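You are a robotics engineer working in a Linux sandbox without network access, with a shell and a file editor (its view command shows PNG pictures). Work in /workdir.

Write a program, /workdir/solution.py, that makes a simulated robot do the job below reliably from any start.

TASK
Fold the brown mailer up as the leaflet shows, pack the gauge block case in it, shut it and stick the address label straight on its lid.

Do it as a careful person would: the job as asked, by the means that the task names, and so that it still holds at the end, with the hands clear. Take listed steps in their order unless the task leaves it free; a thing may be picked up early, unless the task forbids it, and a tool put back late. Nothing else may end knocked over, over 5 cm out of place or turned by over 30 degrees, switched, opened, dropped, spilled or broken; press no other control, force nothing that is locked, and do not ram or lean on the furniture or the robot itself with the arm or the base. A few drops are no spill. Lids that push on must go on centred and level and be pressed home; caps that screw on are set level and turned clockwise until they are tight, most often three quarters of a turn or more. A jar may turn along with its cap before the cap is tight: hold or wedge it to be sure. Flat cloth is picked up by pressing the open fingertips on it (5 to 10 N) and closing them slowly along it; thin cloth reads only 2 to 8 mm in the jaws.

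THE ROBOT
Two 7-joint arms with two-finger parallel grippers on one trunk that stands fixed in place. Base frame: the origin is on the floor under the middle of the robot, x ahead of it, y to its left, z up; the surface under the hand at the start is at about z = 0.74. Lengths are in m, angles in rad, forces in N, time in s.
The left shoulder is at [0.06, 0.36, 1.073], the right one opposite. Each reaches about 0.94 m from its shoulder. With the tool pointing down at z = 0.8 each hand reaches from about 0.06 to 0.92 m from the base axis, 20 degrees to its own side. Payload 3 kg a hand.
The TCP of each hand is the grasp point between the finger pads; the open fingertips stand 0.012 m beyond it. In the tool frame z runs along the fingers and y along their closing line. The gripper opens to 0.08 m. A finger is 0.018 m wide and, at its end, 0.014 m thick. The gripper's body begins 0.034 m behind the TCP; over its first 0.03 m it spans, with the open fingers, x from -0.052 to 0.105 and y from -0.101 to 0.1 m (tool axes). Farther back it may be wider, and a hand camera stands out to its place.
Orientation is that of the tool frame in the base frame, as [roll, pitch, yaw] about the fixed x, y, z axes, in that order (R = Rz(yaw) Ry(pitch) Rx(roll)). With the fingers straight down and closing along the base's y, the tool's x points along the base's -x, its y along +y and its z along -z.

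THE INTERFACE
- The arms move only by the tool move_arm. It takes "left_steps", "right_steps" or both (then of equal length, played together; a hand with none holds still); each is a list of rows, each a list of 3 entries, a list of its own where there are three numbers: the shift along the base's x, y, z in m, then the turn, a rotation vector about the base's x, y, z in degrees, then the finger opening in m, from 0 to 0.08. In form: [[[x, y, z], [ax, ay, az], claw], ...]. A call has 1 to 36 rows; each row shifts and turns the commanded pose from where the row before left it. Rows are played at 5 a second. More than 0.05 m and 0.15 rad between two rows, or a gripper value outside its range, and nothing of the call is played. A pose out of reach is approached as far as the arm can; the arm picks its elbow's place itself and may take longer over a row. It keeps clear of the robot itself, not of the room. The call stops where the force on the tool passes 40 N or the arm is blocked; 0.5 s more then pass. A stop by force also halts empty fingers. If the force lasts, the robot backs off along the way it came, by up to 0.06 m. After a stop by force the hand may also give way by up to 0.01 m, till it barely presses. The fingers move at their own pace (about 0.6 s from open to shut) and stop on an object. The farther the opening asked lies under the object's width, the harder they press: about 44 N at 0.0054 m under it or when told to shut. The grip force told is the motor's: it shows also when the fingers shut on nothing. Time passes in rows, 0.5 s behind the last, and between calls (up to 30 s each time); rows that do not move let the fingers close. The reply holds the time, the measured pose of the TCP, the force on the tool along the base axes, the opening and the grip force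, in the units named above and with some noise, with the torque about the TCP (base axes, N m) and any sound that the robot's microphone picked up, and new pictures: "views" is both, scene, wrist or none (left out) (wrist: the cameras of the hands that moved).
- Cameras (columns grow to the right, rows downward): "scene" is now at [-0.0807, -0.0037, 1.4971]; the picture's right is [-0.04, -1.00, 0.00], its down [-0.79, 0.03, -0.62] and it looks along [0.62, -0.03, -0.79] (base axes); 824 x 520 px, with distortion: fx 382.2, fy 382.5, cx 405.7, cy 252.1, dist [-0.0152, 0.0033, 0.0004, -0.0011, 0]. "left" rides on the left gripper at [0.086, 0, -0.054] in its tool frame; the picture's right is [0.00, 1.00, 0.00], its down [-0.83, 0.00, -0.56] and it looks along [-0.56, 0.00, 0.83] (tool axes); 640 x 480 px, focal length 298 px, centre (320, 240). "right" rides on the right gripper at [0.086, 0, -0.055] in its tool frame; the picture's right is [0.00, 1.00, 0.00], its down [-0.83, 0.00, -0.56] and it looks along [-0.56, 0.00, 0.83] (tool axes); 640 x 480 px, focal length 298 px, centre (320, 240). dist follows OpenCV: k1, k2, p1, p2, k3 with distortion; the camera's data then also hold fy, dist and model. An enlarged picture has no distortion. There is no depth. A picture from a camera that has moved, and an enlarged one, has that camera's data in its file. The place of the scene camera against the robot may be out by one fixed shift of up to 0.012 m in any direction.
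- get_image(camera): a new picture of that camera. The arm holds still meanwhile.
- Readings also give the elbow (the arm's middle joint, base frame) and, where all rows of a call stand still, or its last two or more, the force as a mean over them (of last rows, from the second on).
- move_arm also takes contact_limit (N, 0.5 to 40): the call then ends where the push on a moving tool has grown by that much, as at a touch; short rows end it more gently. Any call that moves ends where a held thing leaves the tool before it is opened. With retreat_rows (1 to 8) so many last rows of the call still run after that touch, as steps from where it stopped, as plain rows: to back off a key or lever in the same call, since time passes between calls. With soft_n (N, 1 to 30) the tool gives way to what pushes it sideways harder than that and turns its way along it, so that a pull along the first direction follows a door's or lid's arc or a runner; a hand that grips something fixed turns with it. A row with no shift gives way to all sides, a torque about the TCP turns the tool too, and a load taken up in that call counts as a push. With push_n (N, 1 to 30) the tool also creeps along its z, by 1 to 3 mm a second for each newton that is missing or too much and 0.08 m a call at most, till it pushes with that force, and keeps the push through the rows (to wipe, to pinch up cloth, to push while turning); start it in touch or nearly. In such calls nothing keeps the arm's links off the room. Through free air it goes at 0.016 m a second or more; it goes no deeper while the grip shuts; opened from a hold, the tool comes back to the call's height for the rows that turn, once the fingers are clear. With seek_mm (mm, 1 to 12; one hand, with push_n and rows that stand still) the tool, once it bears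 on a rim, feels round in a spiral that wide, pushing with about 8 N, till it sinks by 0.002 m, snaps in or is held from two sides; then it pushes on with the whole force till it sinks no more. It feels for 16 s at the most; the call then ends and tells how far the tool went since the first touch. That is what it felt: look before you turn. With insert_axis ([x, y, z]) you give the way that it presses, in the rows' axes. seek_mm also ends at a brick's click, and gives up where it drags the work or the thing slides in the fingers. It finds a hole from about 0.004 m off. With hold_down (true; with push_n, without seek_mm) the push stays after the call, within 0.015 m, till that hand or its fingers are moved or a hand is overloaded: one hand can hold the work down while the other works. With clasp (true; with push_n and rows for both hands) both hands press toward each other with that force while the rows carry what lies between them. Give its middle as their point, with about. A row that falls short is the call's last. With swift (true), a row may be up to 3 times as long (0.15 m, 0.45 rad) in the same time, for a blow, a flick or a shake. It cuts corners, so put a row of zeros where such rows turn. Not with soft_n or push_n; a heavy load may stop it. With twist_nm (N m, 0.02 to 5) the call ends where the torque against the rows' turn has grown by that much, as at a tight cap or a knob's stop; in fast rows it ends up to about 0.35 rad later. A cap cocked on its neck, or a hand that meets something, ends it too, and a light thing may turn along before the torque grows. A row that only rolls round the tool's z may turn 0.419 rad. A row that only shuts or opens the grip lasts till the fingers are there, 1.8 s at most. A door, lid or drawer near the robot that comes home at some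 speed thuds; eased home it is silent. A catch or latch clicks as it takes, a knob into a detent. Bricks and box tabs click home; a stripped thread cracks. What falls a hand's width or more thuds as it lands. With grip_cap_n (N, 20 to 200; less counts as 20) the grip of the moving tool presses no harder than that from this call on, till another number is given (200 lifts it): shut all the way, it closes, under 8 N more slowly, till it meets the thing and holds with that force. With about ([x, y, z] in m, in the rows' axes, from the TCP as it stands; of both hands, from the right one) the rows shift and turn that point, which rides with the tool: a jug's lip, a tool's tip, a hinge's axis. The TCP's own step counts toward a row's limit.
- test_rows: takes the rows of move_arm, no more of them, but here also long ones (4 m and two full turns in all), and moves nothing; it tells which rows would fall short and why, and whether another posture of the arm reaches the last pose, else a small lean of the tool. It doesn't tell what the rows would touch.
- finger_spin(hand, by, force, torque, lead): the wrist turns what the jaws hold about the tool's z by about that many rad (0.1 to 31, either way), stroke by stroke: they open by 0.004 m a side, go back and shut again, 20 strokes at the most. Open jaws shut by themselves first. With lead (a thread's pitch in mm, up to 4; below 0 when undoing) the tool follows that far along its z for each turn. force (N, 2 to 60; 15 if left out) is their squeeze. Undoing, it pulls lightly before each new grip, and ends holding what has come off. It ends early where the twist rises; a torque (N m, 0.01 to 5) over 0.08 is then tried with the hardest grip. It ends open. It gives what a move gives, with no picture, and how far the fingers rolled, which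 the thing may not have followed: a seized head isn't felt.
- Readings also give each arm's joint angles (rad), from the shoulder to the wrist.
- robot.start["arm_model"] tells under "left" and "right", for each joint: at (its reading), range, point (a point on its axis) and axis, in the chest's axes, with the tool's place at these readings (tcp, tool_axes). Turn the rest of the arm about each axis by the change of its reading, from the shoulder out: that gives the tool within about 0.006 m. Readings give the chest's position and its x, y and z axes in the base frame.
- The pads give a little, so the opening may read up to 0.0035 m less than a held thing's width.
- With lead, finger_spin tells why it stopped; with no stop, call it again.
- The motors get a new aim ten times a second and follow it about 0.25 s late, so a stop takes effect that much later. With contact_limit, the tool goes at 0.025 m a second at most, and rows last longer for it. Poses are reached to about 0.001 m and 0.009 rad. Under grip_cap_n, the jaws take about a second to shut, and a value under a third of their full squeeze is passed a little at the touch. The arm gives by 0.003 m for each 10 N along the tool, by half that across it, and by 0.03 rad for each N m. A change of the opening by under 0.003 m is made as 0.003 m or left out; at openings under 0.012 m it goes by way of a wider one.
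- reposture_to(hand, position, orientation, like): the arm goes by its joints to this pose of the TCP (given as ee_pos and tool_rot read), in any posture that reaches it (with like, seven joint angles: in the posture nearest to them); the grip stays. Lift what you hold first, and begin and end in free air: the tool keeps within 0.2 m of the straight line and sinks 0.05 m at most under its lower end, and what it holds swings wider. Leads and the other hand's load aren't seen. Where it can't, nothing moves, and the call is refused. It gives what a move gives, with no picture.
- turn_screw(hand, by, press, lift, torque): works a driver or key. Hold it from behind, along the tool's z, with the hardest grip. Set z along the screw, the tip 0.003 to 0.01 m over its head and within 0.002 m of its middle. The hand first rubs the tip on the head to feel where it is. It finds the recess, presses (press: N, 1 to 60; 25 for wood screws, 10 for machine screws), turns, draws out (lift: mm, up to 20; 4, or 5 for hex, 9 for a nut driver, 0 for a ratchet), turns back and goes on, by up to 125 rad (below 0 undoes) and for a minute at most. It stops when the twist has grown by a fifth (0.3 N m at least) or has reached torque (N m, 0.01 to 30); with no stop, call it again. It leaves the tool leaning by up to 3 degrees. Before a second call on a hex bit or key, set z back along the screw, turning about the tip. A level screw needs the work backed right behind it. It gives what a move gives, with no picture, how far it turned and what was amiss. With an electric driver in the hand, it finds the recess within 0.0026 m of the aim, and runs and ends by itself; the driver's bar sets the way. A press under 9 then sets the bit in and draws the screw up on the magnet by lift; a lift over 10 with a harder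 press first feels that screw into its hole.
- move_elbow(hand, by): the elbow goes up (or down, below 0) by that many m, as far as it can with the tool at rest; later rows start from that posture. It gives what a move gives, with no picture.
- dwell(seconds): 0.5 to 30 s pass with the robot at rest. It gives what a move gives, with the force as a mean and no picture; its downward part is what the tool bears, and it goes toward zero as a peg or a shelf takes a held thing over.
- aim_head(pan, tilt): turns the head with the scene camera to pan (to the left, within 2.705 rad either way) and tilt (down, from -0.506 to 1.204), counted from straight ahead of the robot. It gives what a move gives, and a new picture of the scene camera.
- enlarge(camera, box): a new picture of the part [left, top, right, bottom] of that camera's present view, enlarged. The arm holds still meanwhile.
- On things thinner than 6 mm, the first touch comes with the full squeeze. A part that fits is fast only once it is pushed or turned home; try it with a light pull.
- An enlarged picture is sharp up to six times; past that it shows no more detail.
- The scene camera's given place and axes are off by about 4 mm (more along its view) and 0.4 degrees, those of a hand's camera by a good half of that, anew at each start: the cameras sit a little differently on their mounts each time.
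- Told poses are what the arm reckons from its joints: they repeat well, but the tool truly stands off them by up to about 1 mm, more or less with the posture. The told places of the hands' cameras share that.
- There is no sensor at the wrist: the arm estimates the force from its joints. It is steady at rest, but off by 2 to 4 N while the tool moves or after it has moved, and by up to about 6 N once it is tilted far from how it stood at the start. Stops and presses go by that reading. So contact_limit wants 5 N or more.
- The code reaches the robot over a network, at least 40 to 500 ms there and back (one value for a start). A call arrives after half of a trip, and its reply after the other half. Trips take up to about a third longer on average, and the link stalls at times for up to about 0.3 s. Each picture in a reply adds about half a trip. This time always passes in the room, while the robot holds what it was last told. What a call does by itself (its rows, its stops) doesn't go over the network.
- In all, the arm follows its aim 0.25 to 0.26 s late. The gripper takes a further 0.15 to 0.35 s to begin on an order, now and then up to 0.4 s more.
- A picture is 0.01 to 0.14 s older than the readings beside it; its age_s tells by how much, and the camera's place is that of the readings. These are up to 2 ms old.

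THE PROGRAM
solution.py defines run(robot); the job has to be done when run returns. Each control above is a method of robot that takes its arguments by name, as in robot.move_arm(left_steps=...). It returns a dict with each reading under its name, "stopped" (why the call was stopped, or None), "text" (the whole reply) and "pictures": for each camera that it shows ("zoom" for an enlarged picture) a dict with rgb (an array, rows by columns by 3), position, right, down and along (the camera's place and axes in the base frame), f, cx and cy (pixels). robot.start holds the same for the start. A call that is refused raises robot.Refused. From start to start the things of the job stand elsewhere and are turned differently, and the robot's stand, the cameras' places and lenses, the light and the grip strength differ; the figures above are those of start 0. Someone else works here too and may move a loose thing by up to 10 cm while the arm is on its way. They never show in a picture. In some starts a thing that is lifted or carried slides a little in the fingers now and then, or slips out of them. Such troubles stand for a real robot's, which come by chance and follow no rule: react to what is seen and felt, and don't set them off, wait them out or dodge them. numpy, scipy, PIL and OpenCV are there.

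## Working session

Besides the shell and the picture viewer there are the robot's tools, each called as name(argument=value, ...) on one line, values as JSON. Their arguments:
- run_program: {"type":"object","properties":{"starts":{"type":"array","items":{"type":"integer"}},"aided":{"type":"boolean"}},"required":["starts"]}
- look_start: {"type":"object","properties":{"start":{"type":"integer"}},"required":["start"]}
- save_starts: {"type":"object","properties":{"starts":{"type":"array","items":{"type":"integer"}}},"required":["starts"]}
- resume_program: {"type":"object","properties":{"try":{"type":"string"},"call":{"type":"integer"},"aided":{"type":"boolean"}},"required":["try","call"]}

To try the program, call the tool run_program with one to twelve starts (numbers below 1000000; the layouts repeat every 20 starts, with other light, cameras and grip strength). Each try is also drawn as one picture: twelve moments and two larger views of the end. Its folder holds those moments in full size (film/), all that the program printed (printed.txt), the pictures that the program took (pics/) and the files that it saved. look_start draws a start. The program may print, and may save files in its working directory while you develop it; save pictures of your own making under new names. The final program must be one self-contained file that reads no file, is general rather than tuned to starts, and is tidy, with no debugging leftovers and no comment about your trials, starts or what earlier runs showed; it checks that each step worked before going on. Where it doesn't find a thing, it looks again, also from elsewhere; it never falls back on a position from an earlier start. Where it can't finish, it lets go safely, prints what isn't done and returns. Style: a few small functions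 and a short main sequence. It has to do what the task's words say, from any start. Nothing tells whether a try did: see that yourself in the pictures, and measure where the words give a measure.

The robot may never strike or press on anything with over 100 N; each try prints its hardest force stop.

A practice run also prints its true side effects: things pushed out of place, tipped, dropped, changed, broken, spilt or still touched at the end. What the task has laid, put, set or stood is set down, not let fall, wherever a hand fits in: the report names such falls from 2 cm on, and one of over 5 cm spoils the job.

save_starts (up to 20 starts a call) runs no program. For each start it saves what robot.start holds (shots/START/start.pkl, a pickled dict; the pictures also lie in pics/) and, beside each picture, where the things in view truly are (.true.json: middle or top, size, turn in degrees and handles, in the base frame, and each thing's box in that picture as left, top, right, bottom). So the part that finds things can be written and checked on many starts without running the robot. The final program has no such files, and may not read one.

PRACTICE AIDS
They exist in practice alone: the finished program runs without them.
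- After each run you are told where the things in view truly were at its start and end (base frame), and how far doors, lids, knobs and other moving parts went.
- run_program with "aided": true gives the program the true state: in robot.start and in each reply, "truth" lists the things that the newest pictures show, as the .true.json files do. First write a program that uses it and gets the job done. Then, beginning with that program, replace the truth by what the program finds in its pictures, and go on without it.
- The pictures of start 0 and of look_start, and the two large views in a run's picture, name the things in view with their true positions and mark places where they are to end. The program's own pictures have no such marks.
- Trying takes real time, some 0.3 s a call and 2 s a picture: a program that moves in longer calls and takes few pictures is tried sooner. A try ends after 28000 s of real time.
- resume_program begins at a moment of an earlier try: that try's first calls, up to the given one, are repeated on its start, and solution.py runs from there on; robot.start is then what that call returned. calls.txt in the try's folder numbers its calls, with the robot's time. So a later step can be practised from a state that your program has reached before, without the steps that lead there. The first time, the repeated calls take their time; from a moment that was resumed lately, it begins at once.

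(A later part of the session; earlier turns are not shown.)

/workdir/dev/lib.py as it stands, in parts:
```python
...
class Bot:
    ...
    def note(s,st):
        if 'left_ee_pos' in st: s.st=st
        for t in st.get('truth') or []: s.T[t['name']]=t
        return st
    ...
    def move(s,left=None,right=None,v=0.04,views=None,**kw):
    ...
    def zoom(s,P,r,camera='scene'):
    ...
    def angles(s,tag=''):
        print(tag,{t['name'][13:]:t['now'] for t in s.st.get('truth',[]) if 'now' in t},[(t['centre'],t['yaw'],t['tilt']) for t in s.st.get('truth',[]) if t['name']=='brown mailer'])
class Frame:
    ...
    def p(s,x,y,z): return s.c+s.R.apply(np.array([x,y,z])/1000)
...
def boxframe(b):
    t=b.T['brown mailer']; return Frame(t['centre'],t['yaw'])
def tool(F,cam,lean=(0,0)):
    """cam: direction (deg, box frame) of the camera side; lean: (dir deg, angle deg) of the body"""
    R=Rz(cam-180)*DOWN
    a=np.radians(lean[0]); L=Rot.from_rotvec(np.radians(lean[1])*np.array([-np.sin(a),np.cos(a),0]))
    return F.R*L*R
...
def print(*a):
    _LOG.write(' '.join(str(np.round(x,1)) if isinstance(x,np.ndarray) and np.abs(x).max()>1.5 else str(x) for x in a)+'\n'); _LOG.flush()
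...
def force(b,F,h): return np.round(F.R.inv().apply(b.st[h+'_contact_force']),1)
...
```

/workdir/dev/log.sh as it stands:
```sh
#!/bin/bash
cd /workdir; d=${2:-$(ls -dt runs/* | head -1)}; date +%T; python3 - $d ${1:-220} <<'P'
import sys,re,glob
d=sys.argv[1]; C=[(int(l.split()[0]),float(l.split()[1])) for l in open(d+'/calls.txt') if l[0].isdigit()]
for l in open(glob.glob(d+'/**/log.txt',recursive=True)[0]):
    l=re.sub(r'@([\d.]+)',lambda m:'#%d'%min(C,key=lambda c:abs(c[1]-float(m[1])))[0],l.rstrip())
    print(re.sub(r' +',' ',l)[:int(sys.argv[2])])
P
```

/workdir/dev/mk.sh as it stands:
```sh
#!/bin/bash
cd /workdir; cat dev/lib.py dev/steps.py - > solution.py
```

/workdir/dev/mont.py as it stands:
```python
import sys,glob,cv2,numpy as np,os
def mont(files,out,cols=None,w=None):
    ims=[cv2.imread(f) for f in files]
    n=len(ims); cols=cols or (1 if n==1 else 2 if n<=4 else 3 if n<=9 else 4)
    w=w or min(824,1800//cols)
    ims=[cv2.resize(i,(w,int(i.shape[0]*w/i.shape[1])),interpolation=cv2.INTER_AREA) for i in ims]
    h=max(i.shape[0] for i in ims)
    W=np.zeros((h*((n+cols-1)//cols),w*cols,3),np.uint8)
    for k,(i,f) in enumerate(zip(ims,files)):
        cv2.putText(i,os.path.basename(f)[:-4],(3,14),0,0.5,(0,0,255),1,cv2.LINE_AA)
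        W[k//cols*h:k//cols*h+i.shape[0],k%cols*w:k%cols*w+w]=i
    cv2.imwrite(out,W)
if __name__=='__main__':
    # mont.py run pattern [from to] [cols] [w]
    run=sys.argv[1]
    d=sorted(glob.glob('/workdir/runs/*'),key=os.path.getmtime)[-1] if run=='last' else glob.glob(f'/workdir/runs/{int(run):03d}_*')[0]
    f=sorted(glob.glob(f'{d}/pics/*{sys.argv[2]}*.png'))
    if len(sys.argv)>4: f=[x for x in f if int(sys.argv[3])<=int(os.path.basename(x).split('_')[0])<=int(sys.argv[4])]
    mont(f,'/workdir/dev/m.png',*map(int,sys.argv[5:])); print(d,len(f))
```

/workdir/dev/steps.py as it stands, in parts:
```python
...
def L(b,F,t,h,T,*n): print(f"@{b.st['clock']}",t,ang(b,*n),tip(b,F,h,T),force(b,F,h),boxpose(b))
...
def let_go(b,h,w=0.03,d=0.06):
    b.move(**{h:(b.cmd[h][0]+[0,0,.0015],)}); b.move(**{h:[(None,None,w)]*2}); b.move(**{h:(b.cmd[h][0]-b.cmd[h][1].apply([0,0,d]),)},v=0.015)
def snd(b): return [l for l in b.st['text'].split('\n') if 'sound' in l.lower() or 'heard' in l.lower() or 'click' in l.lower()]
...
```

View /workdir/dev/m.png

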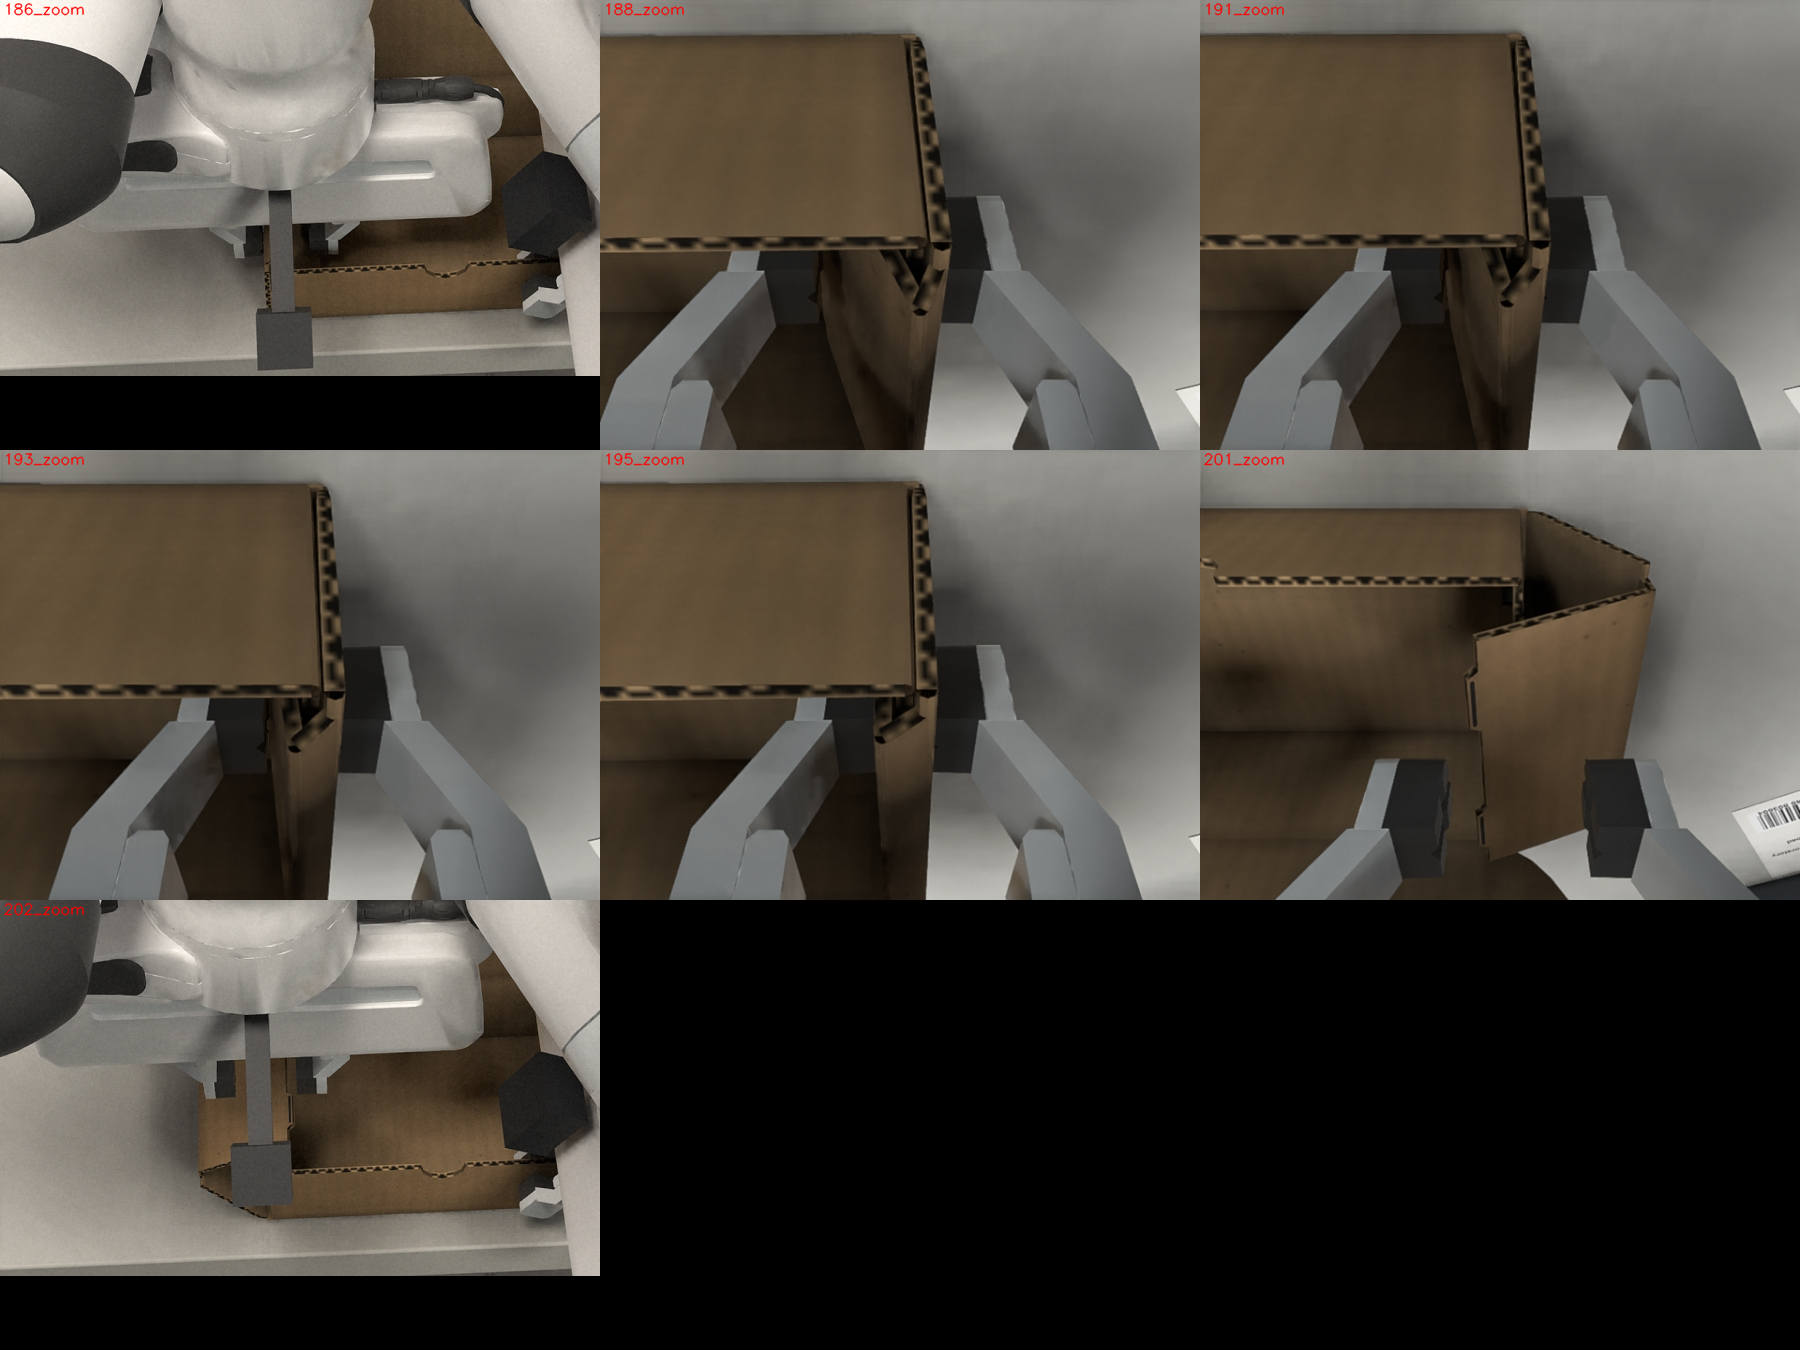

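```bash
cd /workdir; dev/mk.sh <<'E'
def run(robot):
    b=Bot(robot); z=lambda:(b.zoom(np.array([.38,-.0,.76]),0.1),b.angles())
    z(); F=boxframe(b); b.w['right']=0; h='left'; sx=-1; Y=-24; R=tool(F,270); n='L'
    def lg(t): L(b,F,t,h,(0,0,12),n+'OW',n+'WT',n+'IW',n+'FE',n+'BE','BW'); print(b.st[h+'_gripper_width'],b.st[h+'_finger_force'],snd(b),force(b,F,'right'))
    lg(0)
    st=b.move(left=[(F.p(sx*84.7,Y,26),R,0.024)],v=0.002); lg(24); print(st['stopped'])
    st=b.move(left=[(None,None,0.013)]*4); lg(13); print(st['stopped'])
    for zz in (22,20,18,16,14):
        st=b.move(left=[(F.p(sx*84.7,Y,zz),R)],v=0.001); lg(zz)
    b.zoom(F.p(-85,-10,40),0.05,'left')
    b.move(left=[(None,None,0.0)]*4); lg('shut');b.zoom(F.p(-85,-10,40),0.05,'left'); print(b.st['text'])
    b.note(b.r.dwell(seconds=3)); lg('dw'); let_go(b,h); b.zoom(F.p(sx*80,0,25),0.08,'left'); lg('done'); z()
E
```

```text
(no output)
```

resume_program(try="042_start0", call=144, aided=true)

```text
start 0: the program ran to its end; ended at 351 s after 19 calls; force stops 0; side effects: mailer front is still touched; picture: runs/044_start0/film.png
truly, at the start (base frame, m): brown mailer middle [0.465, -0.039, 0.741], turned -104.0 degrees; gauge block case middle [0.558, -0.265, 0.752], turned -106.0 degrees; brown mailer inside top [0.469, -0.04, 0.743], turned -104.0 degrees; address label middle [0.559, 0.198, 0.815], turned -59.0 degrees; label feeder middle [0.596, 0.221, 0.777], turned -59.0 degrees; brown mailer left inner wall middle [0.506, 0.124, 0.741], turned to 0.0 degrees (shut 90.0, open 0.0); brown mailer right wall top middle [0.43, -0.176, 0.741], turned to 0.0 degrees (shut 90.0, open 0.0); brown mailer right inner wall middle [0.424, -0.202, 0.741], turned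 to 0.0 degrees (shut 90.0, open 0.0); brown mailer right back ear middle [0.512, -0.162, 0.741], turned to 0.0 degrees (shut 90.0, open 0.0); brown mailer left wall top middle [0.499, 0.097, 0.741], turned to 0.0 degrees (shut 90.0, open 0.0); brown mailer right outer wall middle [0.437, -0.149, 0.741], turned to -0.0 degrees (shut 90.0, open 0.0); brown mailer left outer wall middle [0.492, 0.07, 0.741], turned to -0.0 degrees (shut 90.0, open 0.0); small round plug gauge middle [0.48, -0.407, 0.786], turned -90.0 degrees; brown mailer right lid wing middle [0.591, -0.169, 0.741], turned to 0.0 degrees (shut 90.0, open 0.0); brown mailer left back ear middle [0.564, 0.046, 0.741], turned to 0.0 degrees (shut 90.0, open 0.0); brown mailer right front ear middle [0.365, -0.125, 0.741], turned to -0.0 degrees (shut 90.0, open 0.0)
truly, at the end (base frame, m): brown mailer middle [0.372, -0.058, 0.742], turned -90.0 degrees; brown mailer inside top [0.376, -0.058, 0.743], turned -90.0 degrees; address label middle [0.506, 0.189, 0.741], turned -58.0 degrees; brown mailer left inner wall middle [0.372, 0.037, 0.793], turned to 75.3 degrees (shut 90.0, open 0.0); brown mailer right front ear middle [0.342, -0.144, 0.765], turned to 88.9 degrees (shut 90.0, open 0.0); brown mailer left front ear middle [0.341, 0.027, 0.765], turned to 89.4 degrees (shut 90.0, open 0.0); brown mailer front wall middle [0.319, -0.058, 0.766], turned to 88.1 degrees (shut 90.0, open 0.0); brown mailer left wall top middle [0.372, 0.06, 0.784], turned to 37.9 degrees (shut 90.0, open 0.0); brown mailer left outer wall middle [0.372, 0.045, 0.761], turned to 52.2 degrees (shut 90.0, open 0.0); brown mailer right outer wall middle [0.373, -0.171, 0.742], turned to 0.3 degrees (shut 90.0, open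 0.0); brown mailer right back ear middle [0.406, -0.143, 0.768], turned to 89.8 degrees (shut 90.0, open 0.0); brown mailer left lid wing middle [0.438, 0.037, 0.842], turned to 0.1 degrees (shut 90.0, open 0.0); brown mailer back wall middle [0.428, -0.058, 0.766], turned to 81.8 degrees (shut 90.0, open 0.0); brown mailer lid middle [0.438, -0.058, 0.841], turned to 0.7 degrees (shut 90.0, open 0.0); brown mailer right inner wall middle [0.373, -0.226, 0.742], turned to 0.6 degrees (shut 90.0, open 0.0); brown mailer tuck flap middle [0.447, -0.058, 0.912], turned to 0.9 degrees (shut 90.0, open 0.0)
truly, parts that move: brown mailer left inner wall turns from 90 (shut) to 0 (open) degrees: 0 at the start, 0 to 132.4 on the way, 75.3 at the end; brown mailer right wall top turns from 90 (shut) to 0 (open) degrees: 0 at the start, 0 to 0 on the way, 0 at the end; brown mailer right inner wall turns from 90 (shut) to 0 (open) degrees: 0 at the start, 0 to 0.6 on the way, 0.6 at the end; brown mailer right back ear turns from 90 (shut) to 0 (open) degrees: 0 at the start, 0 to 89.9 on the way, 89.8 at the end; brown mailer left wall top turns from 90 (shut) to 0 (open) degrees: 0 at the start, 0 to 67.4 on the way, 37.9 at the end; brown mailer right outer wall turns from 90 (shut) to 0 (open) degrees: -0 at the start, -0 to 0.3 on the way, 0.3 at the end; brown mailer left outer wall turns from 90 (shut) to 0 (open) degrees: -0 at the start, -0 to 90.6 on the way, 52.2 at the end; brown mailer right lid wing turns from 90 (shut) to 0 (open) degrees: 0 at the start, 0 to 0 on the way, 0 at the end
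```

```bash
cd /workdir; dev/log.sh 260 | grep -v -E '^(left|right|chest|head|clock)'
```

```text
15:07:43
 BW=81 FW=88 LFE=90 LIW=132 LLW=0 LOW=90 LWT=19 L=1 RBE=90 RFE=89 RIW=1 ROW=0 TF=1 ([0.372, -0.06, 0.741], -90.0, 0)
#144 0 LOW=90.5 LWT=18.7 LIW=132.4 LFE=90.1 LBE=None BW=81.0 [-77.7 -23. 24.8] [1. 0.3 4.9] ([0.372, -0.06, 0.741], -90.0, 0)
0.0236 0.8 [] [-0. -0.7 7.4]
#147 24 LOW=90.6 LWT=39.9 LIW=126.9 LFE=90.7 LBE=None BW=81.5 [-84.2 -23.4 14.6] [2.4 0.1 5. ] ([0.372, -0.06, 0.741], -90.0, 0)
0.024 1.8 [] [-1.6 0.4 5.9]
None
#148 13 LOW=90.5 LWT=49.3 LIW=123.3 LFE=90.1 LBE=None BW=81.7 [-84.8 -24. 13.1] [1.5 0.4 3.7] ([0.372, -0.058, 0.741], -89.0, 0)
0.0136 2.3 [] [-5.9 1.5 6.7]
None
STOPPED stopped in row 4 (left hand): the held thing left the tool; the commanded pose is now the
#150 22 LOW=90.5 LWT=51.4 LIW=122.1 LFE=90.0 LBE=None BW=81.7 [-84.7 -23.6 10. ] [-0.4 0.5 1.8] ([0.372, -0.058, 0.742], -90.0, 0)
0.0132 1.7 [] [-1.9 1.2 -0.2]
#151 20 LOW=90.5 LWT=52.1 LIW=121.6 LFE=90.0 LBE=None BW=81.7 [-84.6 -23.7 9.7] [-1.8 1.6 6.4] ([0.372, -0.058, 0.741], -90.0, 0)
0.0132 1.8 [] [-1.5 1.1 0.1]
#152 18 LOW=90.5 LWT=52.9 LIW=120.7 LFE=90.0 LBE=None BW=81.7 [-84.5 -23.6 9.5] [-3.4 -0.9 12.2] ([0.372, -0.058, 0.741], -90.0, 0)
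0.0132 2.3 [] [-0.9 1.3 -0.5]
#153 16 LOW=90.4 LWT=54.6 LIW=119.2 LFE=89.9 LBE=None BW=81.7 [-84.3 -23.6 9.7] [-3.6 1.2 14.7] ([0.372, -0.058, 0.741], -90.0, 0)
0.0136 2.3 [] [-0.7 1.4 -0.5]
#154 14 LOW=89.9 LWT=62.4 LIW=111.6 LFE=89.9 LBE=None BW=81.7 [-84.3 -23.5 8.7] [-5.1 -1.3 19.6] ([0.372, -0.058, 0.742], -90.0, 0)
0.0136 4.4 [] [-0.3 1.5 -0.5]
#156 shut LOW=90.2 LWT=67.4 LIW=112.6 LFE=89.7 LBE=None BW=81.9 [-85.2 -23.4 8.3] [-7.4 0.1 18.8] ([0.372, -0.059, 0.742], -90.0, 0)
0.0088 43.6 [] [2.2 1.1 0.3]
#158 dw LOW=90.3 LWT=67.4 LIW=112.6 LFE=89.7 LBE=None BW=81.9 [-85.1 -23.4 8.3] [-7. 0. 18.8] ([0.372, -0.06, 0.742], -90.0, 0)
0.0088 44.2 [] [2.3 1.2 0.1]
#161 done LOW=52.2 LWT=37.9 LIW=75.3 LFE=89.4 LBE=None BW=81.8 [-84.5 -24.4 63.6] [-1. 0.6 0.2] ([0.372, -0.058, 0.742], -90.0, 0)
0.03 0.1 [] [-1.3 1.1 0.1]
 BW=82 FW=88 LFE=89 LIW=75 LLW=0 LOW=52 LWT=38 L=1 RBE=90 RFE=89 RIW=1 ROW=0 TF=1 ([0.372, -0.058, 0.742], -90.0, 0)
```

```bash
cd /workdir; ls runs/039_start0/film | head -20; python3 - <<'E'
import sys,glob; sys.path.insert(0,'dev')
from mont import mont
mont(sorted(glob.glob('runs/039_start0/film/*.png'))[:12],'dev/m.png',4,450)
E
grep -l "address label" runs/039_start0/pics/*.json runs/04[0-4]_start0/pics/*.json 2>/dev/null | head
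```

```text
00_79s.png
01_88s.png
02_100s.png
03_125s.png
04_141s.png
05_158s.png
06_179s.png
07_203s.png
08_227s.png
09_270s.png
10_302s.png
11_323s.png
```

View /workdir/dev/m.png

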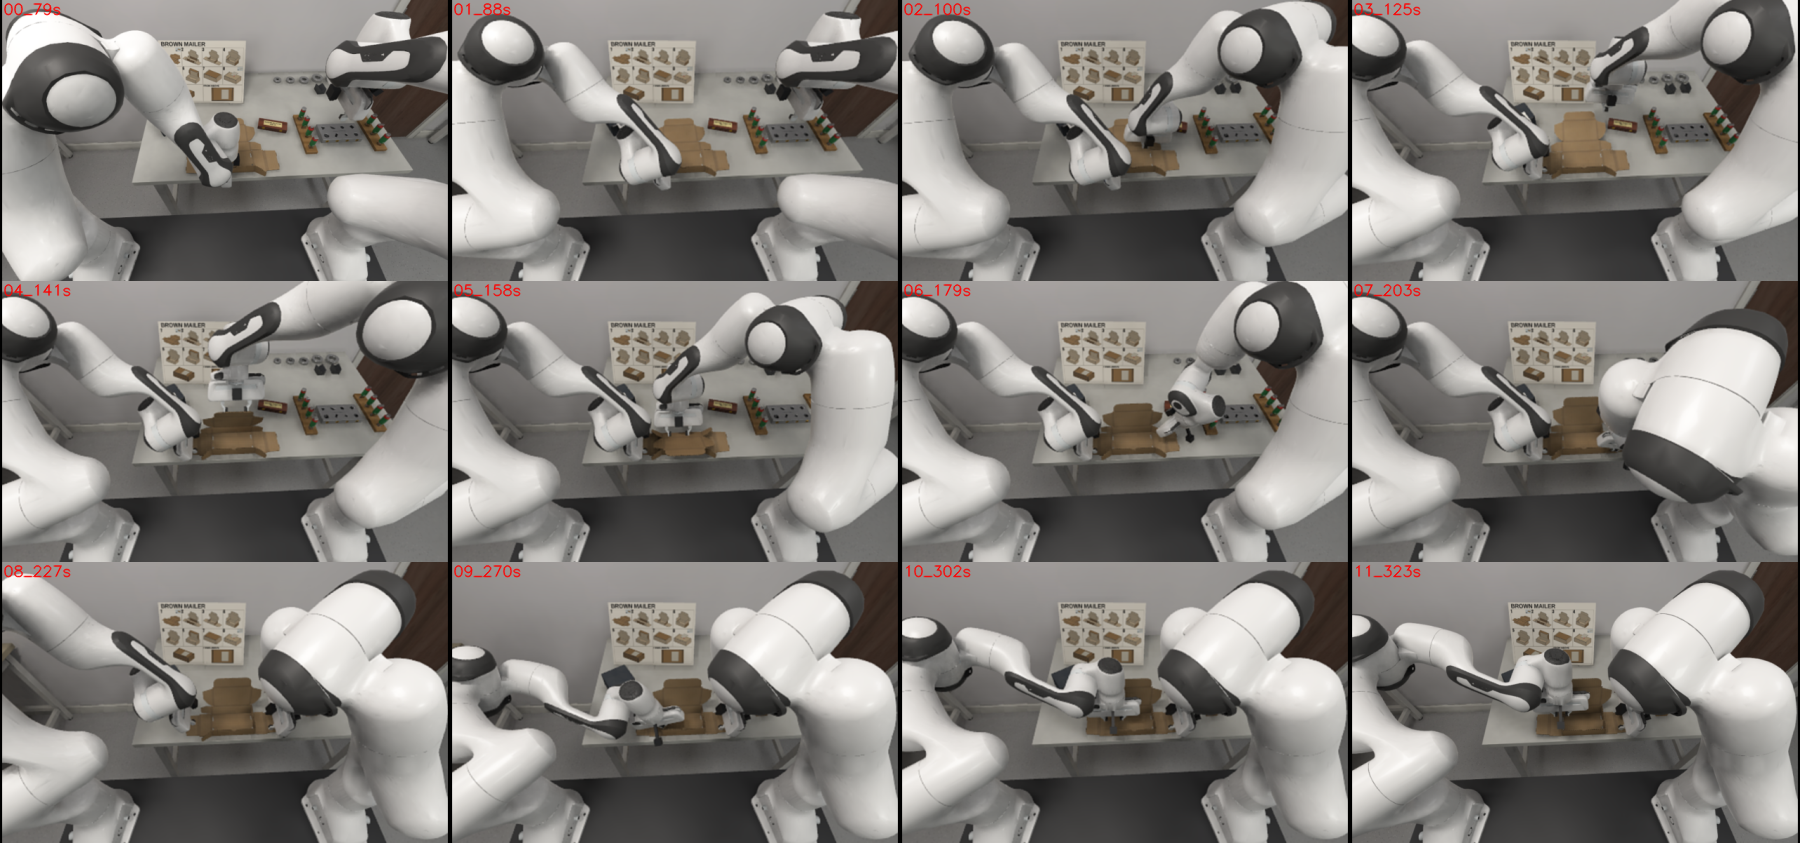

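```bash
cd /workdir; dev/mk.sh <<'E'
def run(robot):
    b=Bot(robot); z=lambda:(b.zoom(np.array([.38,-.0,.76]),0.1),b.angles())
    z(); F=boxframe(b); b.w['right']=0; h='left'; sx=-1; Y=-24; R=tool(F,270); n='L'
    def lg(t): L(b,F,t,h,(0,0,12),n+'OW',n+'WT',n+'IW',n+'FE',n+'BE','BW'); print(b.st[h+'_gripper_width'],b.st[h+'_finger_force'],snd(b),force(b,F,'right'))
    b.w[h]=0.013
    for zz in (14,12,10,8):
        st=b.move(left=[(F.p(sx*84.2,Y,zz),R)],v=0.001); lg(zz)
    b.zoom(F.p(-85,-10,40),0.05,'left')
    b.move(left=[(None,None,0.0)]*4); lg('shut');b.zoom(F.p(-85,-10,40),0.05,'left'); print(b.st['text'])
    b.note(b.r.dwell(seconds=3)); lg('dw'); let_go(b,h); b.zoom(F.p(sx*80,0,25),0.08,'left'); lg('done'); z()
E
```

```text
(no output)
```

resume_program(try="044_start0", call=153, aided=true)

```text
start 0: the program ran to its end; ended at 358 s after 16 calls; force stops 1, the hardest at 40 N; side effects: mailer front is still touched; picture: runs/045_start0/film.png
truly, at the start (base frame, m): brown mailer middle [0.465, -0.039, 0.741], turned -104.0 degrees; gauge block case middle [0.558, -0.265, 0.752], turned -106.0 degrees; brown mailer inside top [0.469, -0.04, 0.743], turned -104.0 degrees; address label middle [0.559, 0.198, 0.815], turned -59.0 degrees; label feeder middle [0.596, 0.221, 0.777], turned -59.0 degrees; brown mailer left inner wall middle [0.506, 0.124, 0.741], turned to 0.0 degrees (shut 90.0, open 0.0); brown mailer right wall top middle [0.43, -0.176, 0.741], turned to 0.0 degrees (shut 90.0, open 0.0); brown mailer right inner wall middle [0.424, -0.202, 0.741], turned to 0.0 degrees (shut 90.0, open 0.0); brown mailer right back ear middle [0.512, -0.162, 0.741], turned to 0.0 degrees (shut 90.0, open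 0.0); brown mailer left wall top middle [0.499, 0.097, 0.741], turned to 0.0 degrees (shut 90.0, open 0.0); brown mailer right outer wall middle [0.437, -0.149, 0.741], turned to -0.0 degrees (shut 90.0, open 0.0); brown mailer left outer wall middle [0.492, 0.07, 0.741], turned to -0.0 degrees (shut 90.0, open 0.0); small round plug gauge middle [0.48, -0.407, 0.786], turned -90.0 degrees; brown mailer right lid wing middle [0.591, -0.169, 0.741], turned to 0.0 degrees (shut 90.0, open 0.0); brown mailer left back ear middle [0.564, 0.046, 0.741], turned to 0.0 degrees (shut 90.0, open 0.0); brown mailer right front ear middle [0.365, -0.125, 0.741], turned to -0.0 degrees (shut 90.0, open 0.0)
truly, at the end (base frame, m): brown mailer middle [0.372, -0.059, 0.742], turned -90.0 degrees; brown mailer inside top [0.376, -0.059, 0.743], turned -90.0 degrees; address label middle [0.506, 0.189, 0.741], turned -58.0 degrees; brown mailer left inner wall middle [0.371, 0.035, 0.792], turned to 75.3 degrees (shut 90.0, open 0.0); brown mailer right front ear middle [0.342, -0.144, 0.766], turned to 88.9 degrees (shut 90.0, open 0.0); brown mailer front wall middle [0.319, -0.059, 0.766], turned to 88.1 degrees (shut 90.0, open 0.0); brown mailer left wall top middle [0.371, 0.059, 0.784], turned to 41.0 degrees (shut 90.0, open 0.0); brown mailer left front ear middle [0.341, 0.026, 0.765], turned to 89.4 degrees (shut 90.0, open 0.0); brown mailer left outer wall middle [0.371, 0.044, 0.761], turned to 52.2 degrees (shut 90.0, open 0.0); brown mailer right outer wall middle [0.372, -0.172, 0.742], turned to 0.4 degrees (shut 90.0, open 0.0); brown mailer left lid wing middle [0.437, 0.036, 0.842], turned to 0.1 degrees (shut 90.0, open 0.0); brown mailer right back ear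 middle [0.405, -0.144, 0.768], turned to 89.8 degrees (shut 90.0, open 0.0); brown mailer back wall middle [0.428, -0.059, 0.766], turned to 82.3 degrees (shut 90.0, open 0.0); brown mailer lid middle [0.437, -0.059, 0.841], turned to 0.7 degrees (shut 90.0, open 0.0); brown mailer right inner wall middle [0.373, -0.227, 0.742], turned to 0.6 degrees (shut 90.0, open 0.0); brown mailer tuck flap middle [0.445, -0.059, 0.912], turned to 0.9 degrees (shut 90.0, open 0.0)
truly, parts that move: brown mailer left inner wall turns from 90 (shut) to 0 (open) degrees: 0 at the start, 0 to 132.4 on the way, 75.3 at the end; brown mailer right wall top turns from 90 (shut) to 0 (open) degrees: 0 at the start, 0 to 0 on the way, 0 at the end; brown mailer right inner wall turns from 90 (shut) to 0 (open) degrees: 0 at the start, 0 to 0.6 on the way, 0.6 at the end; brown mailer right back ear turns from 90 (shut) to 0 (open) degrees: 0 at the start, 0 to 89.9 on the way, 89.8 at the end; brown mailer left wall top turns from 90 (shut) to 0 (open) degrees: 0 at the start, 0 to 73.1 on the way, 41 at the end; brown mailer right outer wall turns from 90 (shut) to 0 (open) degrees: -0 at the start, -0 to 0.4 on the way, 0.4 at the end; brown mailer left outer wall turns from 90 (shut) to 0 (open) degrees: -0 at the start, -0 to 90.6 on the way, 52.2 at the end; brown mailer right lid wing turns from 90 (shut) to 0 (open) degrees: 0 at the start, 0 to 0 on the way, 0 at the end
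```

```bash
cd /workdir; dev/log.sh 260 | grep -v -E '^(left|right|chest|head|clock)'
```

```text
15:11:41
 BW=82 FW=88 LFE=90 LIW=119 LLW=0 LOW=90 LWT=55 L=1 RBE=90 RFE=89 RIW=1 ROW=0 TF=1 ([0.372, -0.058, 0.741], -90.0, 0)
#156 14 LOW=89.3 LWT=71.4 LIW=103.2 LFE=89.4 LBE=None BW=81.8 [-82.3 -24. 7.9] [-2.4 -1.3 33.4] ([0.372, -0.058, 0.742], -90.0, 0)
0.014 5.8 [] [-1. 2.1 -0.3]
#157 12 LOW=89.3 LWT=71.4 LIW=103.1 LFE=89.4 LBE=None BW=81.8 [-82.3 -23.8 7.9] [-2.7 -1.8 37.3] ([0.372, -0.058, 0.742], -90.0, 0)
0.014 6.1 [] [-0.6 2.1 0. ]
STOPPED stopped in row 1 (left hand): the held thing left the tool; the commanded pose is now the
#159 10 LOW=89.7 LWT=64.8 LIW=110.3 LFE=89.5 LBE=None BW=81.8 [-82.4 -23.7 8.9] [-2.4 -0.5 1.6] ([0.372, -0.059, 0.742], -90.0, 0)
0.0132 1.0 [] [-1.8 2.1 -0.8]
#160 8 LOW=89.4 LWT=71.0 LIW=104.0 LFE=89.4 LBE=None BW=81.9 [-82. -23.3 7.8] [-7. -1.7 33.5] ([0.372, -0.059, 0.741], -90.0, 0)
0.0136 3.5 [] [-1.9 3. -0.8]
#162 shut LOW=89.5 LWT=70.9 LIW=106.0 LFE=89.4 LBE=None BW=81.9 [-83.1 -23.5 7.9] [-7.3 -1.3 32.5] ([0.372, -0.059, 0.742], -90.0, 0)
0.0112 44.3 [] [-1.8 2.4 0.6]
#164 dw LOW=89.9 LWT=73.1 LIW=107.2 LFE=89.5 LBE=None BW=82.2 [-84.2 -23.3 7.9] [-2.1 0.3 1.7] ([0.372, -0.059, 0.742], -90.0, 0)
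0.0088 43.7 [] [-0.8 1.7 2.7]
#167 done LOW=52.2 LWT=41.0 LIW=75.3 LFE=89.4 LBE=None BW=82.3 [-84.5 -23.4 68.9] [-1.4 0.6 -0.6] ([0.372, -0.059, 0.742], -90.0, 0)
0.03 0.2 [] [-1.2 1.8 -0.7]
 BW=82 FW=88 LFE=89 LIW=75 LLW=0 LOW=52 LWT=41 L=1 RBE=90 RFE=89 RIW=1 ROW=0 TF=1 ([0.372, -0.059, 0.742], -90.0, 0)
```

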